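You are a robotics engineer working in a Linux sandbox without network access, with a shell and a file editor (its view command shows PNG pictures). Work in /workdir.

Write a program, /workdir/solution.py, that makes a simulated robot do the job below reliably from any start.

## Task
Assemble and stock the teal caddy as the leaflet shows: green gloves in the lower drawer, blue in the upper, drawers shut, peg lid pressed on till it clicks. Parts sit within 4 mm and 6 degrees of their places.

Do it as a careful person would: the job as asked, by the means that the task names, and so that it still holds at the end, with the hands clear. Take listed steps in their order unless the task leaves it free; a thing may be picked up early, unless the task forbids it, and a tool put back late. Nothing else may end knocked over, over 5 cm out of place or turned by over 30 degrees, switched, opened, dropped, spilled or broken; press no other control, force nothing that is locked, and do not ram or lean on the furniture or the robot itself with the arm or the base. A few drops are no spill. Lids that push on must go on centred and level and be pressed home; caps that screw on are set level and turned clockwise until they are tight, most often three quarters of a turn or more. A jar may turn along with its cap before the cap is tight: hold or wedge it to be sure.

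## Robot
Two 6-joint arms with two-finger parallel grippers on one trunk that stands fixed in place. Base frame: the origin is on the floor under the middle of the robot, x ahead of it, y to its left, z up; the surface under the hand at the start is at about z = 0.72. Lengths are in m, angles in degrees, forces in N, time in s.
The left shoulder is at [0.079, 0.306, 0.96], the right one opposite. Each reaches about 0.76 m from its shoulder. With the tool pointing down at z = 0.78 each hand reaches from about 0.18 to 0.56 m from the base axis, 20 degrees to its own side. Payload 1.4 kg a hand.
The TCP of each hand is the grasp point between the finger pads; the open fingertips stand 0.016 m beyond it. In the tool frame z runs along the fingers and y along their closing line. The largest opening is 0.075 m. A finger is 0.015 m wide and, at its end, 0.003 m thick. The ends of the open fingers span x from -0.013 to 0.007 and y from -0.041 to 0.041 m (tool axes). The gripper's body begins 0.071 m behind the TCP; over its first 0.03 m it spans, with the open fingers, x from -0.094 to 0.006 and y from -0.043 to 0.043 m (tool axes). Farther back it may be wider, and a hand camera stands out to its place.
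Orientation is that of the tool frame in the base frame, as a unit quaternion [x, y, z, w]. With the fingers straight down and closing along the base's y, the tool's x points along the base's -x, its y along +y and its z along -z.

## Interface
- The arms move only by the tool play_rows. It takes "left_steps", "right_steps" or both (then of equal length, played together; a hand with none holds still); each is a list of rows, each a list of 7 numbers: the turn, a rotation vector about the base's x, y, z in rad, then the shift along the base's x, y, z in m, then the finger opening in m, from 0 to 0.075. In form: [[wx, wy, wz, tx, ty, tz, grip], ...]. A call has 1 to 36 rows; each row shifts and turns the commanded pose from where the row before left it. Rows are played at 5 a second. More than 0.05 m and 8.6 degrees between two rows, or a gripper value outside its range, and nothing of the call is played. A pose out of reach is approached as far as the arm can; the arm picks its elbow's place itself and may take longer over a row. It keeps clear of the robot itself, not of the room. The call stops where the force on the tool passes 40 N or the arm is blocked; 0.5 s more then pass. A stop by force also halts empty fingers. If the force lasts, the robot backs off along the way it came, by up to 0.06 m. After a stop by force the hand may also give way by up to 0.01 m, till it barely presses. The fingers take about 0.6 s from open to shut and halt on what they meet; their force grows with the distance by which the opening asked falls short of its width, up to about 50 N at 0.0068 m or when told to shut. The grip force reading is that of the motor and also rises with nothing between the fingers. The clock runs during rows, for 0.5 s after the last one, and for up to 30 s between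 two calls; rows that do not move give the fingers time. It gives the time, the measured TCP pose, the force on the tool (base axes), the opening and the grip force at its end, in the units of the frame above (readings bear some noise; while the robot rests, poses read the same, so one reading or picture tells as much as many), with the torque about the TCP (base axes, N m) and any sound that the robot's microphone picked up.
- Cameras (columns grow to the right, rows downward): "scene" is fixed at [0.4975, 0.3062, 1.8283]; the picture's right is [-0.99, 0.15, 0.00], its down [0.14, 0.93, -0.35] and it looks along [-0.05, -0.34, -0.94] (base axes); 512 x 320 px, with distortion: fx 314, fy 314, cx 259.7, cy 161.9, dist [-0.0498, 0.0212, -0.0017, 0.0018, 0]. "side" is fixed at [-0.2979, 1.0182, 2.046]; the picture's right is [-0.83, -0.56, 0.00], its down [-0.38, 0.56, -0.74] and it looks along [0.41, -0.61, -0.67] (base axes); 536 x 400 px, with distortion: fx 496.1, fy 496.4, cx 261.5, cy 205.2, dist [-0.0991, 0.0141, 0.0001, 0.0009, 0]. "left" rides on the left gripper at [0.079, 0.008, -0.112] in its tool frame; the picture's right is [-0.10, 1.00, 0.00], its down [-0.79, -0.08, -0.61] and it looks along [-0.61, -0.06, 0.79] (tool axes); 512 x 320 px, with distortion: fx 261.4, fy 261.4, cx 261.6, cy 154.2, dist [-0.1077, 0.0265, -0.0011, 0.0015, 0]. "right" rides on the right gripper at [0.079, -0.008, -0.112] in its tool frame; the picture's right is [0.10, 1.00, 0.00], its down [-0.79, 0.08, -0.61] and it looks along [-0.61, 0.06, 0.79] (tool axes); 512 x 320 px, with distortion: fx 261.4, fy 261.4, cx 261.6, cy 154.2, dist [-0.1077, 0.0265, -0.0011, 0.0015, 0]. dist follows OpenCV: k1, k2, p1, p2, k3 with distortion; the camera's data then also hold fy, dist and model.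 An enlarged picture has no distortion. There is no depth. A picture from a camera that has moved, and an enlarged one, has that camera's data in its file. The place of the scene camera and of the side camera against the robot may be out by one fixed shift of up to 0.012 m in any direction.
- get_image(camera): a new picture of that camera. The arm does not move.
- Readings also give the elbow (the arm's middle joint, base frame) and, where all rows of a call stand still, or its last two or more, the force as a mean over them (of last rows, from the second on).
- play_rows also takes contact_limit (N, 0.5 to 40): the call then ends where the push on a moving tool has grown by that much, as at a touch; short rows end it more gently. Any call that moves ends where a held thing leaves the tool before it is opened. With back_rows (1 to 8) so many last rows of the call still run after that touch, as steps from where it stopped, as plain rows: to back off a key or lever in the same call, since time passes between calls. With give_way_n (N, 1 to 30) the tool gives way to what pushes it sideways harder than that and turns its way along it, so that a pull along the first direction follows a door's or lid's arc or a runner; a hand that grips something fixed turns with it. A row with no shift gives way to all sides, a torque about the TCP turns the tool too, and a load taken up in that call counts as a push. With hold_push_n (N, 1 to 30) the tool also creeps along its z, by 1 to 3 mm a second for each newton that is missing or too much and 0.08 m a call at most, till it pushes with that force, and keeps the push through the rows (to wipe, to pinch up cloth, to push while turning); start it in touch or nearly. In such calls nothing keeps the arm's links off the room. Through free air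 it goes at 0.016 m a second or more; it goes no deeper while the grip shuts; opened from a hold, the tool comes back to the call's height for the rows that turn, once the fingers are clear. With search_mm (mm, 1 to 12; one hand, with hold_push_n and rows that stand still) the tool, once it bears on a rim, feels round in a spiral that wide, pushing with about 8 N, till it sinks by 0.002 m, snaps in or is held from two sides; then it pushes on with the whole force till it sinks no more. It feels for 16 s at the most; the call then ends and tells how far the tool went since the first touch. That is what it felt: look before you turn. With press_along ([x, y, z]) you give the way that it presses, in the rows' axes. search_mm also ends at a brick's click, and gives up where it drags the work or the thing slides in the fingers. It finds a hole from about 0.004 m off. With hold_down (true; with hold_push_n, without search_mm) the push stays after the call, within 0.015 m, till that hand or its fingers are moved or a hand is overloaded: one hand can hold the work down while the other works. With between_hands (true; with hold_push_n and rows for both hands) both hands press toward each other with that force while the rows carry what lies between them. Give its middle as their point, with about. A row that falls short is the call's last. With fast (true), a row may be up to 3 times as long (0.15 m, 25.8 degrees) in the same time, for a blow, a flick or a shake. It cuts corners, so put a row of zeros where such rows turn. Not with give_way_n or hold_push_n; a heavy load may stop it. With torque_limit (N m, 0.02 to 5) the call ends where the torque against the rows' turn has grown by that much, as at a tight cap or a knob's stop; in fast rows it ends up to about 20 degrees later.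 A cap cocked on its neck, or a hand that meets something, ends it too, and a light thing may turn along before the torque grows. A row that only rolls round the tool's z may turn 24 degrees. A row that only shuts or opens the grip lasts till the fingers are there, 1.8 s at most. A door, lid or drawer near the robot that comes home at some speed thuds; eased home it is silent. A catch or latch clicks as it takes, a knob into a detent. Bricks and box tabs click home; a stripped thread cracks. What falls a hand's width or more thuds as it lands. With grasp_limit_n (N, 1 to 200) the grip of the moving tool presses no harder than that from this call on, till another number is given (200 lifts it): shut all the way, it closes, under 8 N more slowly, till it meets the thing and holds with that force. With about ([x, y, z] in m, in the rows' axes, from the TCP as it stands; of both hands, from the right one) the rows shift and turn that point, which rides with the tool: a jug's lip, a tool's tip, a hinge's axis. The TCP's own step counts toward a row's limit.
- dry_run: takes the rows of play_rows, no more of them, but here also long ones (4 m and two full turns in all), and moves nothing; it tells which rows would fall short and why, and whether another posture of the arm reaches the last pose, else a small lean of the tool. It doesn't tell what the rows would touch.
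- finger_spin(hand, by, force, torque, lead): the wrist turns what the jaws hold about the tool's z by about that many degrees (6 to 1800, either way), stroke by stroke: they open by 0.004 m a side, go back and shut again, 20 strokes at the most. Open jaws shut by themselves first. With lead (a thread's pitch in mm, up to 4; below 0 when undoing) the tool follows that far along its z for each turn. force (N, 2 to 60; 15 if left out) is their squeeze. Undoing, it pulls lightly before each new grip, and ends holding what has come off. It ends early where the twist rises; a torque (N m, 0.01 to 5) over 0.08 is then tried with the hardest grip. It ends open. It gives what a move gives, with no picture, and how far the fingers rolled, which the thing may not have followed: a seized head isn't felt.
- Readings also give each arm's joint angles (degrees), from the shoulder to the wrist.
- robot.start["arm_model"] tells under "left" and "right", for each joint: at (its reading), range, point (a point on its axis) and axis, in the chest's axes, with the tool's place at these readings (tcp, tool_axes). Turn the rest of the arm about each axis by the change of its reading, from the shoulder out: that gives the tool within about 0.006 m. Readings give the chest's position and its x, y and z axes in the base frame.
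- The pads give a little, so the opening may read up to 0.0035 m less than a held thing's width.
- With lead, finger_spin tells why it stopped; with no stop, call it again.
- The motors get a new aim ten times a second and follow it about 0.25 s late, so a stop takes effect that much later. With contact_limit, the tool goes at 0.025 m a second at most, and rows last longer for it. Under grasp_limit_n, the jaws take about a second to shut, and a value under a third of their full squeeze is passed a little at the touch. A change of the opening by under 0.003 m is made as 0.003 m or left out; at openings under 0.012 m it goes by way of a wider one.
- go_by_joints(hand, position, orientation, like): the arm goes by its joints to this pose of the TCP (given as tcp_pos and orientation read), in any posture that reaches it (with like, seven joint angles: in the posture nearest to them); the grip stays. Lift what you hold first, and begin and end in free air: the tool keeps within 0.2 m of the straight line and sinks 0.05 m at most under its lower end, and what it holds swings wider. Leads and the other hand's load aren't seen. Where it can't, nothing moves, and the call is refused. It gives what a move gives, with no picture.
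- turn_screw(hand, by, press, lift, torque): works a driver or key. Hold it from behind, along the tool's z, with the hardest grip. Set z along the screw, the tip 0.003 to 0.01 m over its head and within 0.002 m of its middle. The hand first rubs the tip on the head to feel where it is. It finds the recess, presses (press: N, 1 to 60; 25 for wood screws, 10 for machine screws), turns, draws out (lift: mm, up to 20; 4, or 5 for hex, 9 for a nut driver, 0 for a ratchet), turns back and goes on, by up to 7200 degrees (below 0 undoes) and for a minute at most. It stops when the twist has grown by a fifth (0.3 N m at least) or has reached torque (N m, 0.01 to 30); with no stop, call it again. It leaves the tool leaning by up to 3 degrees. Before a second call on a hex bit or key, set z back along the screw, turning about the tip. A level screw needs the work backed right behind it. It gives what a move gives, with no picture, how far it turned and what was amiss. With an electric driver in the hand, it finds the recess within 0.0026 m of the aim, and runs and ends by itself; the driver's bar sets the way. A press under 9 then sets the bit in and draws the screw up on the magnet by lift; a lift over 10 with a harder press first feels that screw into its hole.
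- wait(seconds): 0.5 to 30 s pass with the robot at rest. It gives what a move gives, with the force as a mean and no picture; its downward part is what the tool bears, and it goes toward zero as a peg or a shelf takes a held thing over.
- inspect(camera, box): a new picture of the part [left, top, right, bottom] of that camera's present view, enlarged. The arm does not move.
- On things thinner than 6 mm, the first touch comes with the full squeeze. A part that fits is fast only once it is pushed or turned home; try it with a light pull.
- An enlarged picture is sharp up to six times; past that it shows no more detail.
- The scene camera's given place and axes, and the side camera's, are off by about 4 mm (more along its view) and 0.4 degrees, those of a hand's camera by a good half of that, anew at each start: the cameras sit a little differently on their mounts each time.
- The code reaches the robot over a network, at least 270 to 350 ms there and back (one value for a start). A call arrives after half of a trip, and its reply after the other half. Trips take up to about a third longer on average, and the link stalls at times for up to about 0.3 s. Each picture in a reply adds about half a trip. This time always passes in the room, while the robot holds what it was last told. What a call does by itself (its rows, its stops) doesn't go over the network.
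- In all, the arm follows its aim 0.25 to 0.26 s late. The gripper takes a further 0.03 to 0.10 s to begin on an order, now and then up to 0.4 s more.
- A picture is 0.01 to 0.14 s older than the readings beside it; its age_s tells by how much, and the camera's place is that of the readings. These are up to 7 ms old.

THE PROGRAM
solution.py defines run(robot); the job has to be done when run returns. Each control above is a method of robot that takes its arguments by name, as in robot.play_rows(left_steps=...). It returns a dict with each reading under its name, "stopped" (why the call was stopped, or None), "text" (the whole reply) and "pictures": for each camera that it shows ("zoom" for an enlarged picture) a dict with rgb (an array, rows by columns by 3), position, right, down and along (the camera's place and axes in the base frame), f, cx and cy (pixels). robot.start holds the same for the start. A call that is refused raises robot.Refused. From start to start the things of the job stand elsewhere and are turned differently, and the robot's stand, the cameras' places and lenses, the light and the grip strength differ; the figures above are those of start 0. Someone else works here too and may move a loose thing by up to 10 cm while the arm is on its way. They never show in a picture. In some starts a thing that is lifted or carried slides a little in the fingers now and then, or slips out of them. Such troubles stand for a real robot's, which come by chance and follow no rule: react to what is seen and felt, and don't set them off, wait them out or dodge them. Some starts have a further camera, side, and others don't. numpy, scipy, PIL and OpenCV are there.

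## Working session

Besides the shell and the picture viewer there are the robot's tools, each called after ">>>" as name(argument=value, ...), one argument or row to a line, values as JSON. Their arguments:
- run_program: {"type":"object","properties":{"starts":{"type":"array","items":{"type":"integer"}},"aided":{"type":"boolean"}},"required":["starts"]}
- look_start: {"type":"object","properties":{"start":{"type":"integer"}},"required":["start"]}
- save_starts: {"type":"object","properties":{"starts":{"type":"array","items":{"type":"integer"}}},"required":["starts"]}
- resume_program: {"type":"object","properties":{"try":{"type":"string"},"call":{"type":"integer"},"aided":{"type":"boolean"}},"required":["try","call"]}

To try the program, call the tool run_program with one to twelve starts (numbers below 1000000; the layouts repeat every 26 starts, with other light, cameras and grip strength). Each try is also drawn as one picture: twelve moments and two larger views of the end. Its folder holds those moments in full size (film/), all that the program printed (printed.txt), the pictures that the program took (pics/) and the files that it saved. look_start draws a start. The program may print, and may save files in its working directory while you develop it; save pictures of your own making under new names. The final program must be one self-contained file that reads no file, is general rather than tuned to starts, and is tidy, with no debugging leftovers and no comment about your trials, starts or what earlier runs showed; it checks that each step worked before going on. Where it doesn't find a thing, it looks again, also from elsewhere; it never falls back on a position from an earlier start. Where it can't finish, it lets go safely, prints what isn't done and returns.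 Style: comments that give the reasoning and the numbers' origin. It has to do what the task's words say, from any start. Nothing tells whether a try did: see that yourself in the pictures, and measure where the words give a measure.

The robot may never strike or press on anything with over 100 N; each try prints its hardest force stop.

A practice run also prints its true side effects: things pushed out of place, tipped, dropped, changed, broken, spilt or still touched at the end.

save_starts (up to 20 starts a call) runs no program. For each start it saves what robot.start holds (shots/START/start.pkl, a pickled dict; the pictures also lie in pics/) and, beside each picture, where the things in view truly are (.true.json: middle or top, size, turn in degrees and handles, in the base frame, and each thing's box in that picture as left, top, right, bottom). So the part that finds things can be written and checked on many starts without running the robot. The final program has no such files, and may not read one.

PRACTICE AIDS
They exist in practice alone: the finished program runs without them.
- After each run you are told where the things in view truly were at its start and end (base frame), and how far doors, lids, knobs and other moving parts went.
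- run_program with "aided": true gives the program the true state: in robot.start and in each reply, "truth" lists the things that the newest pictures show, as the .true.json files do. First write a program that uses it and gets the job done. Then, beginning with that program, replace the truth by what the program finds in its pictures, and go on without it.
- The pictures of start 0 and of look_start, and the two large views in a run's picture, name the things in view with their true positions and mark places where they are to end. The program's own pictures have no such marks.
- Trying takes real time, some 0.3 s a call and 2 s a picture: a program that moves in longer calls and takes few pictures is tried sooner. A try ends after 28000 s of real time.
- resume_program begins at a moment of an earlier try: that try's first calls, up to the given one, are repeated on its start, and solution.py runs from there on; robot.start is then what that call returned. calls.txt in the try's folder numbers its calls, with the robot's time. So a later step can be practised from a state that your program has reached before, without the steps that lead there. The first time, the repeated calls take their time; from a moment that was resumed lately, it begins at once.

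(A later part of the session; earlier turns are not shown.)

>>> run_program(
  starts=[0],
)

```text
start 0: the program ran to its end; ended at 173 s after 420 calls; force stops 0; side effects: none; picture: runs/034_start0/film.png
truly, at the start (base frame, m): long divider middle [0.62, -0.26, 0.753], turned 0.0 degrees; short divider middle [0.455, -0.12, 0.747], turned -90.0 degrees; short divider middle [0.455, -0.162, 0.747], turned -90.0 degrees; short divider middle [0.455, -0.204, 0.747], turned -90.0 degrees; white drawer middle [0.615, 0.27, 0.746], turned -90.0 degrees; white drawer middle [0.615, 0.143, 0.746], turned -90.0 degrees; green glove bundle middle [0.43, 0.275, 0.734], turned -90.0 degrees; blue glove bundle middle [0.43, 0.18, 0.734], turned -90.0 degrees; plaster tape roll middle [0.405, 0.1, 0.736], turned -90.0 degrees; pink lotion bottle middle [0.48, -0.385, 0.78], turned -90.0 degrees; red dressing carton middle [0.48, -0.305, 0.764], turned -90.0 degrees; brown antiseptic bottle middle [0.395, -0.255, 0.763], turned -90.0 degrees; yellow cotton bud tub middle [0.395, -0.32, 0.764], turned -90.0 degrees; purple gauze roll middle [0.395, -0.39, 0.761], turned -90.0 degrees; peg lid middle [0.625, -0.36, 0.746], turned -90.0 degrees; grey parts tray middle [0.53, -0.055, 0.729], turned -90.0 degrees
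truly, at the end (base frame, m): long divider middle [0.62, -0.26, 0.753], turned 0.0 degrees; short divider middle [0.455, -0.12, 0.747], turned -90.0 degrees; short divider middle [0.455, -0.162, 0.747], turned -90.0 degrees; short divider middle [0.455, -0.204, 0.747], turned -90.0 degrees; white drawer middle [0.615, 0.27, 0.746], turned -90.0 degrees; white drawer middle [0.615, 0.143, 0.746], turned -90.0 degrees; green glove bundle middle [0.43, 0.275, 0.734], turned -90.0 degrees; blue glove bundle middle [0.43, 0.18, 0.734], turned -90.0 degrees; plaster tape roll middle [0.405, 0.1, 0.736], turned -90.0 degrees; pink lotion bottle middle [0.48, -0.385, 0.78], turned -90.0 degrees; red dressing carton middle [0.48, -0.305, 0.764], turned -90.0 degrees; brown antiseptic bottle middle [0.395, -0.255, 0.763], turned -90.0 degrees; yellow cotton bud tub middle [0.395, -0.32, 0.764], turned -90.0 degrees; purple gauze roll middle [0.395, -0.39, 0.761], turned -90.0 degrees; peg lid middle [0.625, -0.36, 0.746], turned -90.0 degrees; grey parts tray middle [0.53, -0.055, 0.729], turned -90.0 degrees
('hand', np.int64(20), np.int64(50), np.int64(50), np.float64(0.010666666666666666)) {'stopped': None, 'text': 'every row is in reach', 'every row is in reach': '', 'pictures': {}}
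('hand', np.int64(40), np.int64(35), np.int64(15), np.float64(0.004)) {'stopped': None, 'text': 'every row is in reach', 'every row is in reach': '', 'pictures': {}}
('hand', np.int64(0), np.int64(90), np.int64(25), np.float64(0.026333333333333334)) {'stopped': None, 'text': 'every row is in reach', 'every row is in reach': '', 'pictures': {}}
```

```bash
cd /workdir; wc -l src/*.py; cat src/job.py
```

```text
   231 src/arm.py
   271 src/belief.py
   389 src/bench.py
   136 src/debug.py
   505 src/job.py
   161 src/kin.py
   144 src/plan.py
   165 src/shapes.py
   222 src/vision.py
  2224 total


# ---------------------------------------------------------------- the ways to fit a part

class Fitting:
    """Brings a part to its seat. Offsets are poses of the part in the seat's frame."""

    LEAD = np.eye(4)
    # How far (mm, degrees) a part may be seen to sit from its seat along and about each axis.
    LEEWAY = [7, 7, 5, 8, 8, 180]

    def __init__(self, bench, step, arm, part, grasp, width, seat, offsets):
        self.bench, self.step, self.arm, self.part, self.grasp, self.width = bench, step, arm, part, grasp, width
        self.seat, self.offsets, self.last = seat, offsets, offsets[-1]

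    @staticmethod
    def ways(step):
        """The ways to end the step, each as a cost, a turn of the seat, and the offsets that the hand has to reach."""
        turns = range(0, 360, 10) if YAWS[step.kind] == [0] else (0, 180)
        return [(0.3 * (yaw != 0), turn(z=yaw), [shift(0, 0, 70), np.eye(4)]) for yaw in turns]

    def carry_out(self):
        bench, arm, part = self.bench, self.arm, self.part
        arm.heard = ''
        bench.use(arm, bench.watcher)
        self.watch()
        if not arm.held:
            bench.pick(arm, part, self.grasp, self.width)
        try:
            self.insert()
        except Trouble:
            self.withdraw()
            raise
        bench.let_go(arm, bench.caddy)
        self.leave()
        self.check()

    def watch(self):
        poses = [self.bench.caddy.world() @ self.seat @ T for T in (*self.offsets[:2], self.last)]
        self.bench.watch(self.arm, self.part, poses[1], [T @ self.grasp for T in [self.part.world()] + poses])

    def tool(self, offset):
        return self.bench.caddy.world() @ self.seat @ offset @ inv(self.part.local)

    def offset(self):
        return inv(self.bench.caddy.world() @ self.seat) @ self.part.world()

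    def error(self, offset):
        """The part's shift (mm) and turn (degrees) from this offset, at the end that leads."""
        return twist_between(offset @ self.LEAD, self.offset() @ self.LEAD) * np.repeat([1000, 180 / math.pi], 3)

    def see(self):
        self.bench.look(self.arm, self.part, self.bench.caddy)
        note('  at', self.error(np.eye(4)), 'in hand', tw(np.eye(4), self.part.local @ self.grasp), true_of(self.part))  #dev

    def go(self, *offsets, pace=3, free=False):
        self.bench.go(self.arm, *map(self.tool, offsets), pace=pace, learn=Arm.LAG * free)

    def arrive(self, offset):
        self.bench.travel(self.arm, self.tool(offset))
        self.see()

    def steer(self, offset, within):
        """Goes to an offset in free air and looks, till the part is within these errors of it."""
        for _ in range(4):
            if (np.abs(self.error(offset)) < within).all():
                break
            self.go(offset, pace=4, free=True)
            self.see()

    def clear_height(self):
        """How far over its seat the part is above all that stands round it (mm)."""
        seat = self.bench.caddy.world() @ self.seat
        return 1000 * self.bench.relief().rise([seat], self.part.skin(), 7)[0]

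    def insert(self):
        """The part is first steered above the bin's walls, which are 62 mm high, and looked at again on its way down.

        It is let go 2 mm over the floor: as a floor takes its weight, the soft wrist swings it forward by up to 5 mm.
        """
        last = max(1000 * self.last[2, 3], 2)
        top = max(self.clear_height(), last + 5, 67 - 1000 * self.seat[2, 3])
        self.arrive(shift(0, 0, top + 20))
        for height, within in [(top, 2)] + [(h, 3) for h in (50, 14) if last + 8 < h < top - 8] + [(last, 1.5)]:
            self.steer(shift(0, 0, height), [within, within, 2 * within, 2, 2, 180])
            if self.error(shift(0, 0, height))[2] > 6:
                raise Trouble('the part rests on something above its place')

    def withdraw(self):
        """Frees the part, so that the hand can rise with it."""

    def leave(self):
        self.bench.go(self.arm, shift(0, 0, 35) @ self.arm.tool.world(), pace=6)

    def is_seen(self):
        """Looks for the part at its seat; where it is hidden or doesn't fit, also from two better places."""
        bench, arm, part, views = self.bench, self.arm, self.part, None
        for k in 0, 6, None:
            bench.belief.put(part, self.seat, bench.caddy, spreads(1, 1))
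            hits = bench.glance(arm, part, bench.caddy).get(part, [])
            note('check', self.step.name, self.error(np.eye(4)), f'{support(hits):.2f}/{len(hits)}', true_of(part))  #dev
            if len(hits) >= TELLING and support(hits) > bench.belief.bar + 0.05:
                return True
            if k is not None:
                bench.use(arm)
                views = views or bench.views(arm, part, bench.caddy.world() @ self.seat)[0]
                bench.travel(arm, views[k % len(views)])
        return False

    def sits_right(self):
        return (np.abs(self.error(np.eye(4))) < self.LEEWAY).all()

    def check(self):
        """A part that isn't seen is searched for on the tray next; one that sits badly is taken up again."""
        if not self.is_seen():
            self.bench.lose(self.part)
            raise Trouble('the part is not seen in its place')
        if not self.sits_right():
            raise Trouble('the part does not sit right')


class Gloves(Fitting):
    """The hand is wider than the tower, so it lets the bundle go as low as it gets. Anywhere on the drawer's floor will do."""

    LEEWAY = [20, 20, 10, 15, 15, 180]

    @staticmethod
    def ways(step):
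        return [(0.1 * (yaw != 0) + h / 30, turn(z=yaw), [shift(0, 0, 110 - 1000 * step.seat[2, 3]), shift(0, 0, h)])
                for yaw in (0, 180) for h in range(0, 73, 4)]

    def watch(self):
        self.bench.use(self.arm)


class Plate(Fitting):
    """A divider has 1 mm of play each way. Its far corner goes in first and finds the far wall by touch."""

    LEEWAY = [3.5, 3, 3, 6, 4, 4]

    @staticmethod
    def ways(step):
        """At full stretch the long one is leant toward the robot, set as deep as its play allows, and left to slide down."""
        near, _, ribs = step.heights
        leans = [(0, 0)] + [(4, ribs - 14), (7, ribs - 8)] * (step.kind == 'long')
        return [(0.3 * (lean > 0) + lean / 15, np.eye(4), [shift(x, 0, z) @ turn(x=-lean) for x, z in ((-8, near + 20), (0, ribs), (0, last))])
                for lean, last in leans]

    def at(self, along, across, height, pitch=0.0):
        half = 1000 * self.part.high[0]
        return shift(along - half, across, height) @ pose(self.last[:3, :3]) @ turn(y=pitch) @ shift(half, 0, 0)

    def feet(self):
        """The two lower corners in the seat's frame (mm)."""
        return 1000 * apply(self.offset(), [(self.part.low[0], 0, 0), (self.part.high[0], 0, 0)])

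    def sink(self, height, pitch, below):
        """Goes down to this height; while the plate stays on a wall or rib, rubs it round till it drops in."""
        self.go(self.at(1, 0, height, pitch), pace=2.5)
        for radius in 1.5, 2.5, 3.5, None:
            self.see()
            if self.feet()[:, 2].max() < below:
                return np.abs(self.feet()[:, 1]).max() < 3
            if radius:
                note('  rub', radius)  #dev
                turns = np.arange(17) * math.pi / 4
                self.go(*[self.at(0.5 + 0.6 * radius * math.sin(a / 2), radius * math.sin(a), height, pitch) for a in turns], pace=5)
        return False

    def insert(self):
        near, far, ribs = self.step.heights
        last = 1000 * self.last[2, 3]
        # The far corner has to be 4 mm under the far wall's top while the near one is 4 mm over the near wall's.
        pitch = max(1.5, math.degrees((near + 8 - far) / (2000 * self.part.high[0])))
        self.arrive(self.at(-9, 0, near + 20))
        for _ in range(3):
            self.steer(self.at(-5, 0, near + 4, pitch), [2.5, 1, 2.5, 1, 1, 0.8])
            self.go(self.at(1.5, 0, near + 3, pitch), self.at(1.5, 0, near - 2, min(pitch, 3)), pace=2)
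            if self.sink(ribs - 8, 0.5, ribs - 4) and self.sink(last - 2.5, 0, last + 3.5):
                return
            self.go(self.at(0, 0, near + 6), pace=4)
        raise Trouble('the divider does not go into its slots')

    def withdraw(self):
        near = self.step.heights[0]
        if self.arm.is_holding() and self.feet()[:, 2].min() < near + 10 and np.abs(self.error(np.eye(4))[:2]).max() < 15:
            self.go(self.at(0, 0, near + 6), self.at(-9, 0, near + 20), pace=4)


class Drawer(Fitting):
    """A drawer has 2 mm of play to each side, and the lower one 2.5 mm in height: too little to aim at.

    So it comes askew and its right corner goes in first, clear of wall and rail. Then floor and wall guide it.
    """

    LEAD, LEEWAY = shift(73, 0, 0), [3, 3.5, 3, 4, 4, 4]
    # This far out the middle of its nose is at the tower's mouth. Askew by so many degrees, its corner is 6.5 mm farther on.
    MOUTH, SKEW = -147, 8
    # The part of the tray that it sweeps, in the caddy's frame.
    LANE = Solid([(x, y, z) for x, y in ((-75, 25), (-75, 136), (-232, 114), (-232, 5)) for z in (0, 3)], WHITE)

    @classmethod
    def at(cls, x, y, height, skew=0.0, pitch=0.0):
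        return shift(x, y, height) @ cls.LEAD @ turn(z=skew) @ turn(y=pitch) @ inv(cls.LEAD)

    @classmethod
    def ways(cls, step):
        return [(0, np.eye(4), [cls.at(cls.MOUTH + x, y, height, cls.SKEW, 1.5) for x, y, height in ((-16, 10, 30), (-12, 10, 3), (1, -4, 0))]
                 + [np.eye(4)])]

    def is_in(self):
        x, y, z = self.error(np.eye(4))[:3]
        return x > self.MOUTH + 9 and abs(y) < 6 and abs(z) < 8

    def enter(self):
        """The soft arm is led 3 mm past the floor and 6 mm past the wall, which takes about half a newton."""
        lift, rest = self.step.heights
        skewed = lambda x, y, height, pitch=1.5: self.at(self.MOUTH + x, y, height, self.SKEW, pitch)
        self.arrive(skewed(-18, 10, lift + 20, 4))
        for _ in range(3):
            self.steer(skewed(-12, 10, lift), [3, 2.5, 3, 1, 1.5, 1.5])
            self.go(skewed(1.5, 10, lift), pace=3, free=True)
            self.see()
            if self.error(skewed(0, 10, lift))[0] < -2:
                self.go(skewed(3, 10, lift), pace=3)
            self.go(skewed(2, 10, rest), skewed(2, -8, rest), self.at(self.MOUTH + 14, -8, rest, self.SKEW - 3, 1),
                    self.at(self.MOUTH + 30, -2, 0, 0, 0.5), pace=2.5)
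            self.see()
            if self.is_in():
                return
            self.go(skewed(-14, 0, lift), pace=4)
        raise Trouble('the drawer does not go into the tower')

    def insert(self):
        if not self.is_in():
            self.enter()
        for x in -60, -10, 1, 2.5:
            if self.error(np.eye(4))[0] < min(x, -1.2):
                self.go(self.at(x, 0, 0.6), pace=5)
                self.see()

    def withdraw(self):
        if self.arm.is_holding() and self.MOUTH - 10 < self.error(np.eye(4))[0] and abs(self.error(np.eye(4))[1:3]).max() < 15:
            self.go(self.at(self.MOUTH - 14, 0, 0.8), pace=5)

    def leave(self):
        back = self.bench.caddy.world()[:3, :3] @ (-15, 0, 25)
        self.bench.go(self.arm, shift(*back) @ self.arm.tool.world(), pace=5)


class Lid(Fitting):
    @staticmethod
    def ways(step):
        return [(0.3 * (yaw != 0), turn(z=yaw), [shift(0, 0, 50), shift(0, 0, 10), np.eye(4)]) for yaw in (0, 180)]

    def insert(self):
        """Its plug has half a millimetre of play. While that stays on the rim, 4.5 mm high, it is drawn across its place."""
        self.arrive(shift(0, 0, 30))
        for force in 17, 20, 23:
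            self.steer(shift(0, 0, 10), [1.2, 1.2, 3, 0.8, 0.8, 0.7])
            self.go(shift(0, 0, -3), pace=2)
            for _ in range(3):
                self.see()
                x, y, z = self.error(np.eye(4))[:3]
                if z < 3.2 and math.hypot(x, y) < 2:
                    break
                self.go(*[shift(-0.7 * x + a, -0.7 * y + b, 0) for a, b in ((0, 0), (2, 2), (-2, 2), (-2, -2), (2, -2))], shift(0, 0, -3), pace=2)
            self.arm.press(np.array([0, 0, -force]))
            if 'snap' in self.arm.heard:
                return
        raise Trouble('the lid does not click')

    def check(self):
        """The click tells more than a picture, and a lid that has clicked must not be pulled at."""
        if 'snap' in self.arm.heard:
            return self.bench.belief.put(self.part, self.seat, self.bench.caddy, spreads(0.5, 0.3))
        super().check()
        raise Trouble('the lid has not clicked')


# ---------------------------------------------------------------- the leaflet

class Step:
    def __init__(self, name, kind, seat, fitting=Fitting, heights=()):
        self.name, self.kind, self.seat, self.fitting, self.heights = name, kind, seat, fitting, heights


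# Seats are in the caddy's frame. A divider's heights over its seat: the near wall, the far wall, the highest ribs.
# A drawer's: as its corner goes in, and as it moves over to the wall (the upper one has to stay above the rail).
STEPS = [
    Step('the long divider', 'long', shift(0, -51, 3) @ turn(z=90), Plate, (56.4, 101.5, 45.6)),
    Step('the back divider', 'short', shift(37, -51, 3), Plate, (58, 58.6, 34)),
    Step('the front right divider', 'short', shift(-37, -77, 3), Plate, (36.3, 58, 28)),
    Step('the front left divider', 'short', shift(-37, -25, 3), Plate, (36.3, 58, 28)),
    Step('the lower drawer', 'drawer', shift(-0.7, 77.5, 3), Drawer, (7, -3)),
    Step('the green gloves', 'green', shift(-1, 77.5, 6), Gloves),
    Step('the upper drawer', 'drawer', shift(-0.7, 77.5, 52.7), Drawer, (10, 10)),
    Step('the blue gloves', 'blue', shift(-1, 77.5, 55.7), Gloves),
    Step('the peg lid', 'lid', shift(0, 77.5, 100), Lid),
    Step('the tape roll', 'tape', shift(0, 77.5, 107.6)),
    Step('the purple gauze roll', 'purple', shift(-37, -103, 3)),
    Step('the yellow tub', 'yellow', shift(-37, -51, 3)),
    Step('the brown bottle', 'brown', shift(-37, 1, 3)),
    Step('the red carton', 'red', shift(37, -90, 3)),
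    Step('the pink bottle', 'pink', shift(37, -12, 3))]

# The arms work best with the caddy here. For a drawer it is farther off, or the hand's camera would meet the trunk.
HANDY = dict(long=(0.565, -0.03), short=(0.565, -0.03), drawer=(0.585, -0.03))
ATTEMPTS = 6


class Job(Bench):
    def __init__(self, robot):
        super().__init__(robot)
        self.done, self.fitting, self.origin = {}, None, None

    def unfitted(self):
        return [t for t in self.things if all(t is not fitting.part for fitting in self.done.values())]

    def plan(self, step):
        """The best part, arm, grasp and way for a step, as their worth and a fitting."""
        ways, relief = step.fitting.ways(step), self.relief()
        poses = [[self.caddy.world() @ step.seat @ S @ offset for offset in offsets] for _, S, offsets in ways]
        best = (NO_PLAN, None)
        parts = [t for t in self.unfitted() if t.kind == step.kind]
        # A part that is held, or sits badly in the caddy, has to come first.
        for part, arm in itertools.product([t for t in parts if t.parent] or parts, [a for a in self.arms if a.held] or self.arms):
            value, way, grasp, width = Choice(arm, part, relief).best(poses, [way[0] for way in ways], relief)
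            others = Relief([t for t in self.loose() if t not in (self.caddy, part)], self.tray)
            if value > best[0] and others.rise(poses[way], part.skin(), 2).max() < 0.004:
                best = (value, step.fitting(self, step, arm, part, grasp, width, step.seat @ ways[way][1], ways[way][2]))
        return best

    def worth_at(self, thing, place, step):
        """The worth of the best plan for a step, if a thing stood at this place."""
        state = thing.state()
        thing.restore((place, None))
        value = self.plan(step)[0]
        thing.restore(state)
        return value

    def places(self, solids, yaws, spots):
        """Of these spots and turns, those to which the caddy can be slid without these solids touching anything."""
        relief, here = self.relief(self.caddy), self.caddy.world()
        spots = [T for T in spots if self.is_free(relief, [pose(None, (here[:3, 3] + T[:3, 3]) / 2)], solids[:1], 0)[0]]
        found = []
        for yaw in yaws:
            poses = [T @ turn(z=yaw) for T in spots]
            free = np.flatnonzero(self.is_free(relief, poses, solids, 4))
            spots, found = [spots[i] for i in free], found + [poses[i] for i in free]
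        return found

    @staticmethod
    def is_free(relief, poses, solids, gap):
        """For each pose, whether nothing stands on the tray within this gap of the solids' foot."""
        points = skin(solids, 0.004)
        return relief.rise(poses, points[points[:, 2] < 0.001] + (0, 0, 0.002 + gap / 1000), gap) < 0

    def arrange(self, step):
        """Slides the caddy as near to its handy place as it may go, with a free lane before the tower.

        Only a divider may call for another place. The long one stands across the arm, so that the hand can't
        lean out to it unless the caddy is turned.
        """
        floor, here = SHAPES['caddy'][1], self.caddy.world()
        # The caddy may end 50 mm from where it stood.
        spots = [pose(None, X) for X in grid(pose(None, self.origin), 44, 44) if np.linalg.norm(X - self.origin) < 0.0435]
        place = min(self.places([floor, Drawer.LANE], [0], spots), default=here,
                    key=lambda T: np.linalg.norm((T[:2, 3] - HANDY[step.kind]) * (2, 1)))
        near = (np.abs(here[:2, 3] - place[:2, 3]) < (0.012, 0.02)).all() and abs(heading(here)) < 3
        if near and (step.kind in PLATES or self.is_free(self.relief(self.caddy), [here], [Drawer.LANE], 0)[0]):
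            place = here
        if step.kind in PLATES and self.worth_at(self.caddy, place, step) < 0.55:
            others = self.places([floor], range(0, -25, -2) if step.kind == 'long' else [0], spots)
            # The wrist is about 0.17 m behind the divider's middle; what counts is its distance from the shoulder.
            others.sort(key=lambda T: np.linalg.norm(apply(T @ step.seat, (-0.17, 0, 0))[:2] - self.arms[1].chain.point[0, :2]))
            place = max([place, here] + others[:10], key=lambda T: self.worth_at(self.caddy, T, step) + 0.15 * (T is here))
        if place is not here:
            self.slide(place)

    def shunt(self, thing, step):
        """Sets a thing down on a free spot nearby, such that the step can be done. Tells whether there is one."""
        choices = [Choice(arm, thing, self.relief()) for arm in self.arms if thing is arm.held or not (arm.held or thing.is_held())]
        if not any(len(choice.grasps) for choice in choices):
            return False
        relief = self.relief(thing)
        relief.add(self.caddy.world(), Drawer.LANE)
        spots = sorted(grid(self.tray.world(), 165, 365, 22), key=lambda X: np.linalg.norm(X - thing.world()[:3, 3]))
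        places = np.array([pose(None, X) for X in spots])
        places = places[self.is_free(relief, places, thing.solids, 14)]
        places = places[[k * (k + 1) // 2 for k in range(14) if k * (k + 1) // 2 < len(places)]]
        ways, costs = [[shift(0, 0, 50) @ T, T] for T in places], [-self.worth_at(thing, T, step) for T in places]
        value, way, grasp, width, arm = max(((*choice.best(ways, costs, relief), choice.arm) for choice in choices), key=lambda best: best[0])
        if value < NO_PLAN / 2:
            return False
        note('shunt', thing.kind, arm.hand, value, thing.world()[:2, 3] * 1000, 'to', places[way][:2, 3] * 1000, 'at', grasp[:3, 3] * 1000)  #dev
        self.use(arm)
        if not arm.held:
            self.pick(arm, thing, grasp, width)
        self.set_down(arm, places[way])
        return True

    def make_room(self, step):
        """Someone may have moved things so that no grasp serves both to pick the part up and to fit it.

        Then the part is set elsewhere, or else what stands in its way. Dividers stand only in their holders.
        """
        movable = [t for t in self.unfitted() if t.kind in YAWS and t.kind not in (*PLATES, 'caddy')]
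        for thing in sorted(movable, key=lambda t: t.kind != step.kind):
            if (thing.kind == step.kind or self.worth_at(thing, np.eye(4), step) > NO_PLAN) and self.shunt(thing, step):
                return

    def recover(self):
        """Notes what has slipped, gets both hands clear and looks at the whole tray afresh."""
        for arm in self.arms:
            if arm.held:
                arm.set_grip(0)
                if not arm.is_holding():
                    self.lose(arm.held)
            if not arm.held and not arm.parked:
                arm.set_grip(max(arm.opening + 0.007, 0.02))
        before = self.caddy.world()[:3, 3]
        self.survey()
        if self.caddy in self.missing:
            raise Trouble('the caddy is not seen')
        self.origin = self.origin + self.caddy.world()[:3, 3] - before

    def attempt(self, step, last):
        """One try at a step, after the fitting that failed last, if any."""
        if last and (last.part in self.missing or last.part.parent is self.caddy):
            # What slipped and isn't on the tray may have gone into its place.
            if last.part in self.missing:
                self.missing.remove(last.part)
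                self.things.append(last.part)
            with contextlib.suppress(Trouble):
                last.check()
                return last
        if step.kind in HANDY and all(t.parent is not self.caddy for t in self.unfitted()):
            self.arrange(step)
        value, self.fitting = self.plan(step)
        if self.fitting is None:
            self.make_room(step)
            value, self.fitting = self.plan(step)
        if self.fitting is None:
            raise Trouble('the part is not seen, or neither arm can bring it to its place')
        tell_plan(value, self.fitting)  #dev
        self.fitting.carry_out()
        return self.fitting

    def carry_out(self, step):
        self.fitting = None
        for count in range(1, ATTEMPTS + 1):
            # What the scene camera has confirmed may get by with less support: some things show poorly in some light.
            self.belief.bar = BAR - 0.04 * (count - 1)
            try:
                if count > 1:
                    self.recover()
                self.done[step] = self.attempt(step, self.fitting)
                return
            except Trouble as trouble:
                print(f'Attempt {count} at {step.name}: {trouble}.')
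                note('TROUBLE', trouble)  #dev
                checkpoint(self, 'trouble')  #dev
        raise Trouble(f'{step.name} could not be fitted')

    def begin(self):
        self.find_tray()
        for least in ALIKE, ALIKE - 0.05, ALIKE - 0.1:
            if self.missing:
                self.survey(least)
        for arm in self.arms:
            self.calibrate(arm)
        self.origin = self.caddy.world()[:3, 3]

    def review(self):
        """Later steps may have shaken a drawer open."""
        for step, fitting in list(self.done.items()):
            if step.kind == 'drawer' and fitting.is_seen() and not fitting.sits_right():
                del self.done[step]
                self.carry_out(step)

    def finish(self):
        """Sets down what is still held where it was taken from, and takes both hands away."""
        for arm in self.arms:
            if arm.held:
                with contextlib.suppress(Trouble):
                    self.set_down(arm, arm.source)
            if arm.held:
                self.let_go(arm, None)
        for _ in range(2):
            with contextlib.suppress(Trouble):
                self.use()


def run(robot):
    job = Job(robot)
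    try:
        job.begin()
        for step in STEPS:
            job.carry_out(step)
        job.review()
    except Trouble as trouble:
        print(f'Giving up, since {trouble}. Not done:', ', '.join(step.name for step in STEPS if step not in job.done))
    finally:
        job.finish()
```

```bash
cd /workdir; cat src/bench.py
```

```text
# ---------------------------------------------------------------- finding things and handling them

class Trouble(Exception):
    """Something did not go as planned; another attempt may mend it."""


class Thing(Node):
    def __init__(self, kind):
        super().__init__(np.eye(4), None, SHAPES[kind], 0.003 if kind == 'tray' else 0.0005)
        self.kind, self.holder = kind, None
        self.low, self.high = self.corners().min(0), self.corners().max(0)
        self.round = YAWS.get(kind) == [0]

    def slack(self, mm=30, degrees=20):
        """Doubt about a thing: one on the tray stays level and at its height, and a round one has no turn to tell."""
        rise, tilt = (0.15, 0.07) if self.parent is None else (mm, degrees)
        return spreads([mm, mm, rise], [tilt, tilt, 0.01 if self.round else degrees])

    def skin(self):
        return skin(self.solids, 0.004)

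    def is_held(self):
        return not (self.parent is None or isinstance(self.parent, Thing))


def mosaic(tiles):
    """One picture from enlarged parts of the same view."""
    f = tiles[0]['f']
    spans = [(np.array([[0, 0], t['rgb'].shape[1::-1]]) - (t['cx'], t['cy'])) * f / t['f'] for t in tiles]
    low, high = np.min(spans, (0, 1)), np.max(spans, (0, 1))
    rgb = np.zeros(np.r_[(high - low)[::-1], 3].astype(int), np.uint8)
    for tile, span in zip(tiles, spans):
        M = np.c_[np.eye(2) * f / tile['f'], span[0] - low]
        cv2.warpAffine(np.asarray(tile['rgb'], np.uint8), M, rgb.shape[1::-1], rgb, cv2.INTER_LINEAR, cv2.BORDER_TRANSPARENT)
    return dict(rgb=rgb, f=f, cx=-low[0], cy=-low[1])


def grid(T, x, y, step=4):
    """Places up to x and y mm from the middle of T."""
    return apply(T, np.array(np.meshgrid(np.arange(-x, x, step), np.arange(-y, y, step), [0])).reshape(3, -1).T / 1000)


def on_tray(T):
    return pose(None, (*T[:2, 3], TRAY_Z)) @ turn(z=heading(T))


# What lies on the tray, coloured and large things first, with the turns (degrees) in which each looks different.
YAWS = dict(caddy=range(0, 360, 4), green=range(-90, 90, 9), blue=range(-90, 90, 9), red=range(-90, 90, 10),
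            tape=[0], pink=[0], yellow=[0], purple=[0], brown=[0],
            drawer=range(-90, 90, 6), lid=range(-90, 90, 6), long=range(-88, 90, 4), short=range(-90, 90, 9))
COUNTS, PLATES = dict(drawer=2, short=3), ('long', 'short')
# Right sightings are 0.6 to 0.9 alike.
ALIKE = 0.48
# The robot stops an arm whose middle line comes about this near to the other's.
BERTH = 0.145


class Bench:
    """The tray with what stands on it, and the two arms that work there."""

    def __init__(self, robot):
        self.robot, self.belief = robot, Belief()
        self.overhead = self.belief.add(Node(camera_pose(robot.start['pictures']['scene'])), spreads(8, 0.4))
        self.arms = [Arm(robot, self.belief, hand) for hand in ('left', 'right')]
        self.tray = self.new('tray')
        self.tray.local = pose(None, (0.55, 0, TRAY_Z))
        self.things, self.missing = [], [self.new(kind) for kind in YAWS for _ in range(COUNTS.get(kind, 1))]
        self.caddy = self.missing[0]
        self.watcher, self.berth = None, BERTH

    def new(self, kind):
        thing = Thing(kind)
        return self.belief.add(thing, thing.slack())

    def scene(self):
        return [self.tray] + self.things + [arm.tool for arm in self.arms]

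    def standing(self):
        return [t for t in self.things if not t.is_held()]

    def loose(self):
        """What stands on the tray itself."""
        return [t for t in self.things if t.parent is None and t.kind in YAWS]

    def relief(self, *without):
        return Relief([self.tray] + [t for t in self.standing() if t not in without and t.parent not in without], self.tray)

    # ---- looking from above

    def sightings(self, picture, thing):
        """Where on the free part of the tray a thing might stand, each turned to fit best."""
        places, stances = self.vacant(grid(self.tray.world(), 185, 385)), [turn(z=yaw) for yaw in YAWS[thing.kind]]
        poses = candidates(picture, thing, [self.tray] + [t for t in self.things if t.parent is thing], places, stances)
        found = []
        # Only its small handle tells a drawer's front from its back.
        for T in poses + [T @ turn(z=180) for T in poses if thing.kind == 'drawer']:
            best = Sighting(picture, thing, T, self.scene())
            for degrees in (3, -3, 1.2, -1.2) * (not thing.round):
                while best.likeness > ALIKE / 2:
                    other = Sighting(picture, thing, turned(best.pose, degrees), self.scene())
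                    if other.strength <= best.strength:
                        break
                    best = other
            found.append(best)
        return found

    def adopt(self, thing, T):
        """The camera's error is nearly the same for a thing and for the tray under it."""
        self.belief.put(thing, inv(self.tray.world()) @ T, self.tray, thing.slack(3, 1.5))
        self.belief.rehang(thing, None)
        self.missing.remove(thing)
        self.things.append(thing)
        if thing.kind in PLATES and thing.holder is None:
            holder = thing.holder = self.new(thing.kind + '_holder')
            self.belief.put(holder, np.eye(4), thing, spreads([1, 0.3, 0.1], 0.3))
            self.belief.rehang(holder, None)
            self.things.append(holder)

    def vacant(self, places):
        """Those of the places on which nothing stands."""
        for t in self.loose():
            X = apply(inv(t.world()), places)
            places = places[~((X > t.low - 0.008) & (X < t.high + 0.008))[:, :2].all(1)]
        return places

    def find_tray(self):
        self.use()
        for _ in range(3):
            self.view = Picture(self.robot.get_image(camera='scene')['pictures']['scene'], self.overhead)
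            saved, fits = self.belief.save(), []
            for T in candidates(self.view, self.tray, [], grid(pose(None, (0.55, 0, TRAY_Z)), 200, 300), [turn(z=yaw) for yaw in range(-30, 31, 2)]):
                self.belief.put(self.tray, T, None, self.tray.slack())
                fits.append((support(self.belief.fit([self.view], [self.tray], self.scene(), (6, 4, 3))[self.tray]), self.belief.save()))
                self.belief.restore(saved)
            score, state = max(fits, key=lambda fit: fit[0], default=(0, None))
            if score > SEEN:
                return self.belief.restore(state)
        raise Trouble('the parts tray is not seen')

    def overview(self):
        """The tray from the scene camera, in tiles enlarged three times: about a pixel a millimetre."""
        self.use()
        uv = self.view.project(apply(self.tray.world(), list(itertools.product((-0.2, 0.2), (-0.4, 0.4), (0, 0.1)))))
        low, high, size = np.maximum(uv.min(0), 0), np.minimum(uv.max(0), self.view.size), self.view.size // 3
        corners = [np.linspace(min(a, b - s), b - s, math.ceil((b - a) / (0.93 * s))) for a, b, s in zip(low, high, size)]
        boxes = [np.r_[corner, corner + size].astype(int).tolist() for corner in itertools.product(*corners)]
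        picture = Picture(mosaic([self.robot.inspect(camera='scene', box=b)['pictures']['zoom'] for b in boxes]), self.overhead)
        picture.detail = detail(picture.rgb)
        return picture

    def lose(self, thing):
        self.belief.rehang(thing, None)
        self.things.remove(thing)
        self.missing.append(thing)

    def survey(self, least=ALIKE):
        """Checks that everything is where it is believed to be, and searches the tray for what is not."""
        picture = self.overview()
        self.belief.register([picture], [self.tray], self.scene())
        for sighting in [Sighting(picture, thing, thing.world(), self.scene()) for thing in self.loose()]:
            if sighting.likeness > least and apart(sighting.pose, sighting.thing.world())[0] < 7:
                sighting.claim()
            else:
                note('lost', sighting.thing.kind, sighting.likeness, apart(sighting.pose, sighting.thing.world())[0])  #dev
                self.lose(sighting.thing)
        # A drawer's wall looks like a divider, so large things come first, and the sighting that explains the most.
        for kinds, bar in (set(YAWS) - set(PLATES), least), (YAWS, 0.7), (YAWS, 0.7), (YAWS, least):
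            found = [s for thing in {t.kind: t for t in self.missing if t.kind in kinds}.values() for s in self.sightings(picture, thing)]
            while found:
                best = max(found, key=Sighting.weigh)
                found.remove(best)
                thing = next((t for t in self.missing if t.kind == best.thing.kind), None)
                if thing and best.likeness > bar and len(self.vacant(best.pose[None, :3, 3])):
                    self.adopt(thing, best.pose)
                    best.claim()
                    note('found', thing.kind, best.likeness, thing.world()[:2, 3] * 1000, heading(best.pose))  #dev
                elif best.likeness > 0.25:  #dev
                    note('left', best.thing.kind, best.likeness, best.strength)  #dev
        show(self, picture, 'survey')  #dev

    # ---- looking with a hand's camera

    def glance(self, arm, *wanted):
        """Fits the fingers, then what stands, then what is held. The wanted things may have moved a little."""
        belief, arms, pictures, scene, held = self.belief, [arm], [arm.picture()], self.scene(), arm.held
        hits = belief.register(pictures, [arm.tool], scene)
        if self.watcher not in (None, arm) and wanted and wanted[0].parent:
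            part = wanted[0]
            arms.append(self.watcher)
            pictures.append(self.watcher.picture(apply(part.world(), list(itertools.product(
                *zip(part.low - (0.03, 0.03, 0.05), part.high + (0.03, 0.03, 0.015)))))))
        free = [t for t in wanted if t is not held]
        for thing in free:
            belief.loosen(thing, thing.slack(1.5, 1))
        hits.update(belief.register(pictures, self.standing(), scene))
        for thing in free:
            belief.reconsider(hits, [(thing, thing.slack(8, 5))], pictures, [thing], scene)
        belief.reconsider(hits, [(a.joints, a.DOUBT / 2) for a in arms], pictures, self.standing(), scene)
        if held and (len(pictures) > 1 or held.kind not in PLATES):
            # The pads fix a held thing across their faces; along them it may have slid or swung.
            belief.loosen(held, spreads([3, 0.1, 3], [0.1, 5, 0.1]), inv(held.local))
            hits.update(belief.register(pictures, [held], scene))
            belief.reconsider(hits, [(held, spreads([8, 0.5, 8], [1, 10, 1]), inv(held.local))], pictures, [held], scene)
        show(self, pictures, arm.hand, hits)  #dev
        return hits

    def look(self, arm, *wanted):
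        """A glance that raises Trouble if a wanted thing isn't where it should show, or another is clearly gone."""
        for thing, hits in self.glance(arm, *wanted).items():
            # What is held is also felt, and a bystander is fitted less closely, so these get by with less.
            allowance = 0.15 if thing is arm.held else 0 if thing in wanted else 0.2 if thing in self.loose() else 1
            if len(hits) >= TELLING * (1 if thing in wanted else 2) and support(hits) < self.belief.bar - allowance:
                raise Trouble(f'the {thing.kind} is not where it was')

    def views(self, arm, part, T, hiding=(), mark=lambda view, way: 1):
        """Poses of the hand from which its camera shows the part at pose T, best first, and the function that rates them."""
        scene = [Node(T, None, part.solids), *hiding] + [t for t in self.standing() if t is not part]
        points = apply(T, np.random.default_rng(0).permutation(part.skin())[:100])

        def merit(view):
            eye = apply(view, arm.mount[:3, 3])
            distances = np.linalg.norm(points - eye, axis=1)
            rays = (points - eye) / distances[:, None]
            return min(np.mean(cast(eye, rays, scene)[3] == 0), mark(view, rays.mean(0))) - 0.5 * (distances.mean() - 0.34)

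        # At a tilt of 68 degrees less its elevation the camera has the part in view below the fingers.
        views = np.array([pose(None, points.mean(0)) @ turn(z=azimuth) @ turn(y=elevation) @ shift(-distance, 0, 0) @ turn(y=-elevation)
                          @ aim(0, 68 - elevation) @ pose(None, -arm.mount[:3, 3]) for azimuth in range(-90, 91, 10)
                          for elevation in (24, 30, 36, 44, 52, 62) for distance in (340, 400, 460, 530)])
        views = views[arm.ease(views) > 0.3]
        return sorted(views[self.relief().rise(views, self.body(arm), 14) < -0.02], key=merit, reverse=True), merit

    def watch(self, worker, part, T, tools):
        """A hand's camera can't tell a held part's depth, so the other hand is set to see it from the side, near pose T.

        It keeps off the worker's way through these poses of its tool.
        """
        arm = self.arms[worker is self.arms[0]]
        way = [T for a, b in zip([worker.tool.world()] + tools, tools[:2]) for T in self.route(worker, a, b)[::4]]
        bones = np.vstack([worker.bones(tool) for tool in way + tools])

        def mark(view, way):
            gap = np.linalg.norm(arm.bones(view)[:, None] - bones, axis=2).min()
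            # A view 30 degrees off the worker's own is good enough.
            return min((gap - self.berth) / 0.03, 2 * abs(way @ tools[-1][:3, 1]))

        views, merit = self.views(arm, part, T, [Node(tools[-1], None, hand_shape(0.01) + worker.back)], mark)
        if not views or merit(views[0]) < 0.15:
            note('NO WATCHER')  #dev
            return self.use(worker)
        if self.watcher is not arm or merit(arm.tool.world()) < merit(views[0]) - 0.15:
            self.use(arm)
            self.travel(arm, views[0])
            self.look(arm)
        self.watcher = arm
        note('watch', merit(arm.tool.world()), merit(views[0]), arm.tool.world()[:3, 3] * 1000)  #dev

    def calibrate(self, arm):
        """A few looks at the tray from well above it teach the belief the arm's errors."""
        self.use(arm)
        for x, y, z, azimuth, tilt in (-110, 180, 230, 0, 5), (-90, 130, 200, -35, 20), (-60, 200, 190, 20, 30), (-110, 90, 190, 0, 12):
            spot = pose(None, self.tray.world()[:3, 3]) @ shift(x, arm.side * y, z)
            views = [shift(-back, 0, 0) @ spot @ aim(arm.side * azimuth, tilt + back / 4) for back in range(0, 121, 20)]
            with contextlib.suppress(Trouble):
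                self.travel(arm, views[np.argmax(np.minimum(arm.ease(views), 0.7))])
            self.look(arm)

    # ---- moving

    def use(self, *arms):
        """Arms that aren't needed wait beside the trunk, out of the way and out of the scene camera's view."""
        for arm in self.arms:
            if arm not in arms and not arm.parked:
                self.travel(arm, pose(None, (0.2, arm.side * 0.45, 0.96)) @ aim(arm.side * 45, 10))
                arm.parked, self.watcher = True, None

    def body(self, arm):
        """Points all over the hand and what it holds, in the tool's frame."""
        points = arm.skin(max(arm.grip, arm.opening))
        return np.vstack([points, apply(arm.held.local, arm.held.skin())]) if arm.held else points

    def route(self, arm, start, goal):
        """Poses that pass over everything, along the arc that the joints describe or, where that is better, inside it."""
        relief, body = self.relief(), self.body(arm)
        a, b = arm.chain.inverse([start, goal])[0]
        shares = np.linspace(0, 1, 3 + int(np.abs(b - a).max() / 0.03))
        arc = [start] + [arm.chain.forward(a + (b - a) * s) for s in shares[1:-1]] + [goal]
        routes = []
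        for gap, inward in itertools.product((14, 7), (0, 25, 50, 90)):
            poses = [shift(-inward * math.sin(math.pi * s), 0, 0) @ T for s, T in zip(shares, arc)]
            rises = np.maximum(relief.rise(poses, body, gap) + 0.008, 0)
            rises = np.max([rises, np.r_[rises[1:], 0], np.r_[0, rises[:-1]]], 0)
            rises = np.minimum(np.maximum.accumulate(rises), np.maximum.accumulate(rises[::-1])[::-1])
            poses = [shift(0, 0, 1000 * rise) @ T for rise, T in zip(rises, poses)]
            # The smaller gap is only for where the arm can't rise high enough for the larger one.
            routes.append((rises.max() + inward / 4000 + 0.15 * (gap < 14) + 2 * max(0.05 - arm.ease(poses).min(), 0), poses))
        return min(routes, key=lambda route: route[0])[1]

    def travel(self, arm, goal):
        """Up, across and down."""
        if arm.adrift:
            arm.move(shift(0, 0, 25) @ arm.tool.world(), pace=6)
        start = arm.tool.world()
        poses = self.route(arm, start, goal)
        note('  route top', 1000 * max(T[2, 3] for T in poses), 'ease', arm.ease(poses).min())  #dev
        # Each corner is named twice, so that the lagging arm doesn't cut it.
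        up, down = line(start, poses[0], 14), line(poses[-1], goal, 12)
        self.go(arm, *up, *poses[:-1:3], poses[-1], poses[-1], *down, pace=34)

    def go(self, arm, *goals, **options):
        if max(apart(arm.tool.world(), T)[0] for T in goals) > 0.3 or len(goals) > 1:
            stopped = arm.move(*goals, **options)
            if stopped:
                self.berth += 0.02 * ('other arm' in stopped)
                raise Trouble(f'the {arm.hand} arm was stopped: {stopped}')

    def seize(self, arm, part, grasp, width):
        """Comes down on a part in steps, looking at each, and shuts the fingers on it."""
        relief = self.relief()
        arm.grip = max(openings(width), key=lambda opening: min(relief.room(part.world() @ grasp[None], arm.skin(opening))[0], 0.3))
        self.travel(arm, shift(0, 0, 45) @ part.world() @ grasp)
        self.look(arm, part)
        arm.settle(shift(0, 0, 40) @ part.world() @ grasp, 10)
        self.go(arm, shift(0, 0, 22) @ part.world() @ grasp, pace=7)
        self.look(arm, part)
        arm.settle(shift(0, 0, 20) @ part.world() @ grasp, 6)
        self.go(arm, part.world() @ grasp, pace=5)
        arm.settle(part.world() @ grasp, 1.8)
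        arm.set_grip(0, grasp_limit_n=SQUEEZE.get(part.kind, 200))
        arm.width = width
        if not arm.is_holding():
            raise Trouble(f'the fingers shut to {1000 * arm.opening:.1f} mm on the {part.kind}')

    def pick(self, arm, part, grasp, width):
        self.seize(arm, part, grasp, width)
        arm.source = part.world()
        # The pads centre and square the part; along their faces it lies as the hand happened to meet it.
        slack = twist_between(part.world() @ grasp, arm.tool.world()) * (1, 0, 1, 0, 1, 0)
        self.belief.put(part, inv(nudged(grasp, slack)), arm.tool, spreads([2, 0.3, 2], [0.5, 2, 0.5]), grasp)

    def let_go(self, arm, parent):
        part = arm.held
        self.belief.rehang(part, parent)
        self.belief.loosen(part, spreads(1.5, 1.5))
        arm.release()

    def set_down(self, arm, place):
        part = arm.held
        self.use(arm)
        self.travel(arm, shift(0, 0, 25) @ place @ inv(part.local))
        self.glance(arm, part)
        self.go(arm, place @ inv(part.local), pace=3, learn=0)
        self.let_go(arm, None)
        self.belief.put(part, on_tray(part.world()), None, part.slack(4, 3))
        self.go(arm, shift(0, 0, 35) @ arm.tool.world(), pace=6)

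    def slide(self, place):
        """Pulls the caddy over the tray by its middle wall. It is turned at that end of the way where it is to stand askew."""
        caddy = self.caddy
        square, askew = sorted((caddy.world(), place), key=lambda T: abs(heading(T)))
        legs = [pose(square[:3, :3], askew[:3, 3]), place]
        _, _, grasp, width, arm = max(((*Choice(arm, caddy, self.relief()).best([legs], [0], self.relief(caddy)), arm)
                                       for arm in self.arms if not arm.held), key=lambda option: option[0])
        if grasp is None:
            raise Trouble('neither arm can slide the caddy')
        note('slide', arm.hand, caddy.world()[:2, 3] * 1000, heading(caddy.world()), 'to', place[:2, 3] * 1000, heading(place), 'at', grasp[0, 3] * 1000, 'tilt', math.degrees(math.acos(-grasp[2, 2])))  #dev
        self.use(arm)
        self.seize(arm, caddy, grasp, width)
        for leg in legs:
            for _ in range(3):
                mm, degrees = apart(caddy.world(), leg)
                if mm < 3.5 and degrees < 1.2:
                    break
                hold = inv(caddy.world()) @ arm.tool.world()
                arm.haul(leg @ hold)
                moved = arm.tool.world() @ inv(hold)
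                self.belief.put(caddy, on_tray(moved), None, caddy.slack(4, 2))
                self.look(arm, caddy)
                note('  caddy', tw(leg, caddy.world()), 'guess', tw(caddy.world(), moved), true_of('caddy'))  #dev
        arm.release()
        self.go(arm, shift(0, 0, 35) @ arm.tool.world(), pace=6)
        self.look(arm, caddy)
        note('slid', tw(place, caddy.world()), true_of('caddy'))  #dev


# Things that may give in a grip are held with this many newtons; all others with the full squeeze.
SQUEEZE = dict(green=20, blue=20, red=20, purple=20, yellow=25, tape=25, pink=30, brown=30)
```

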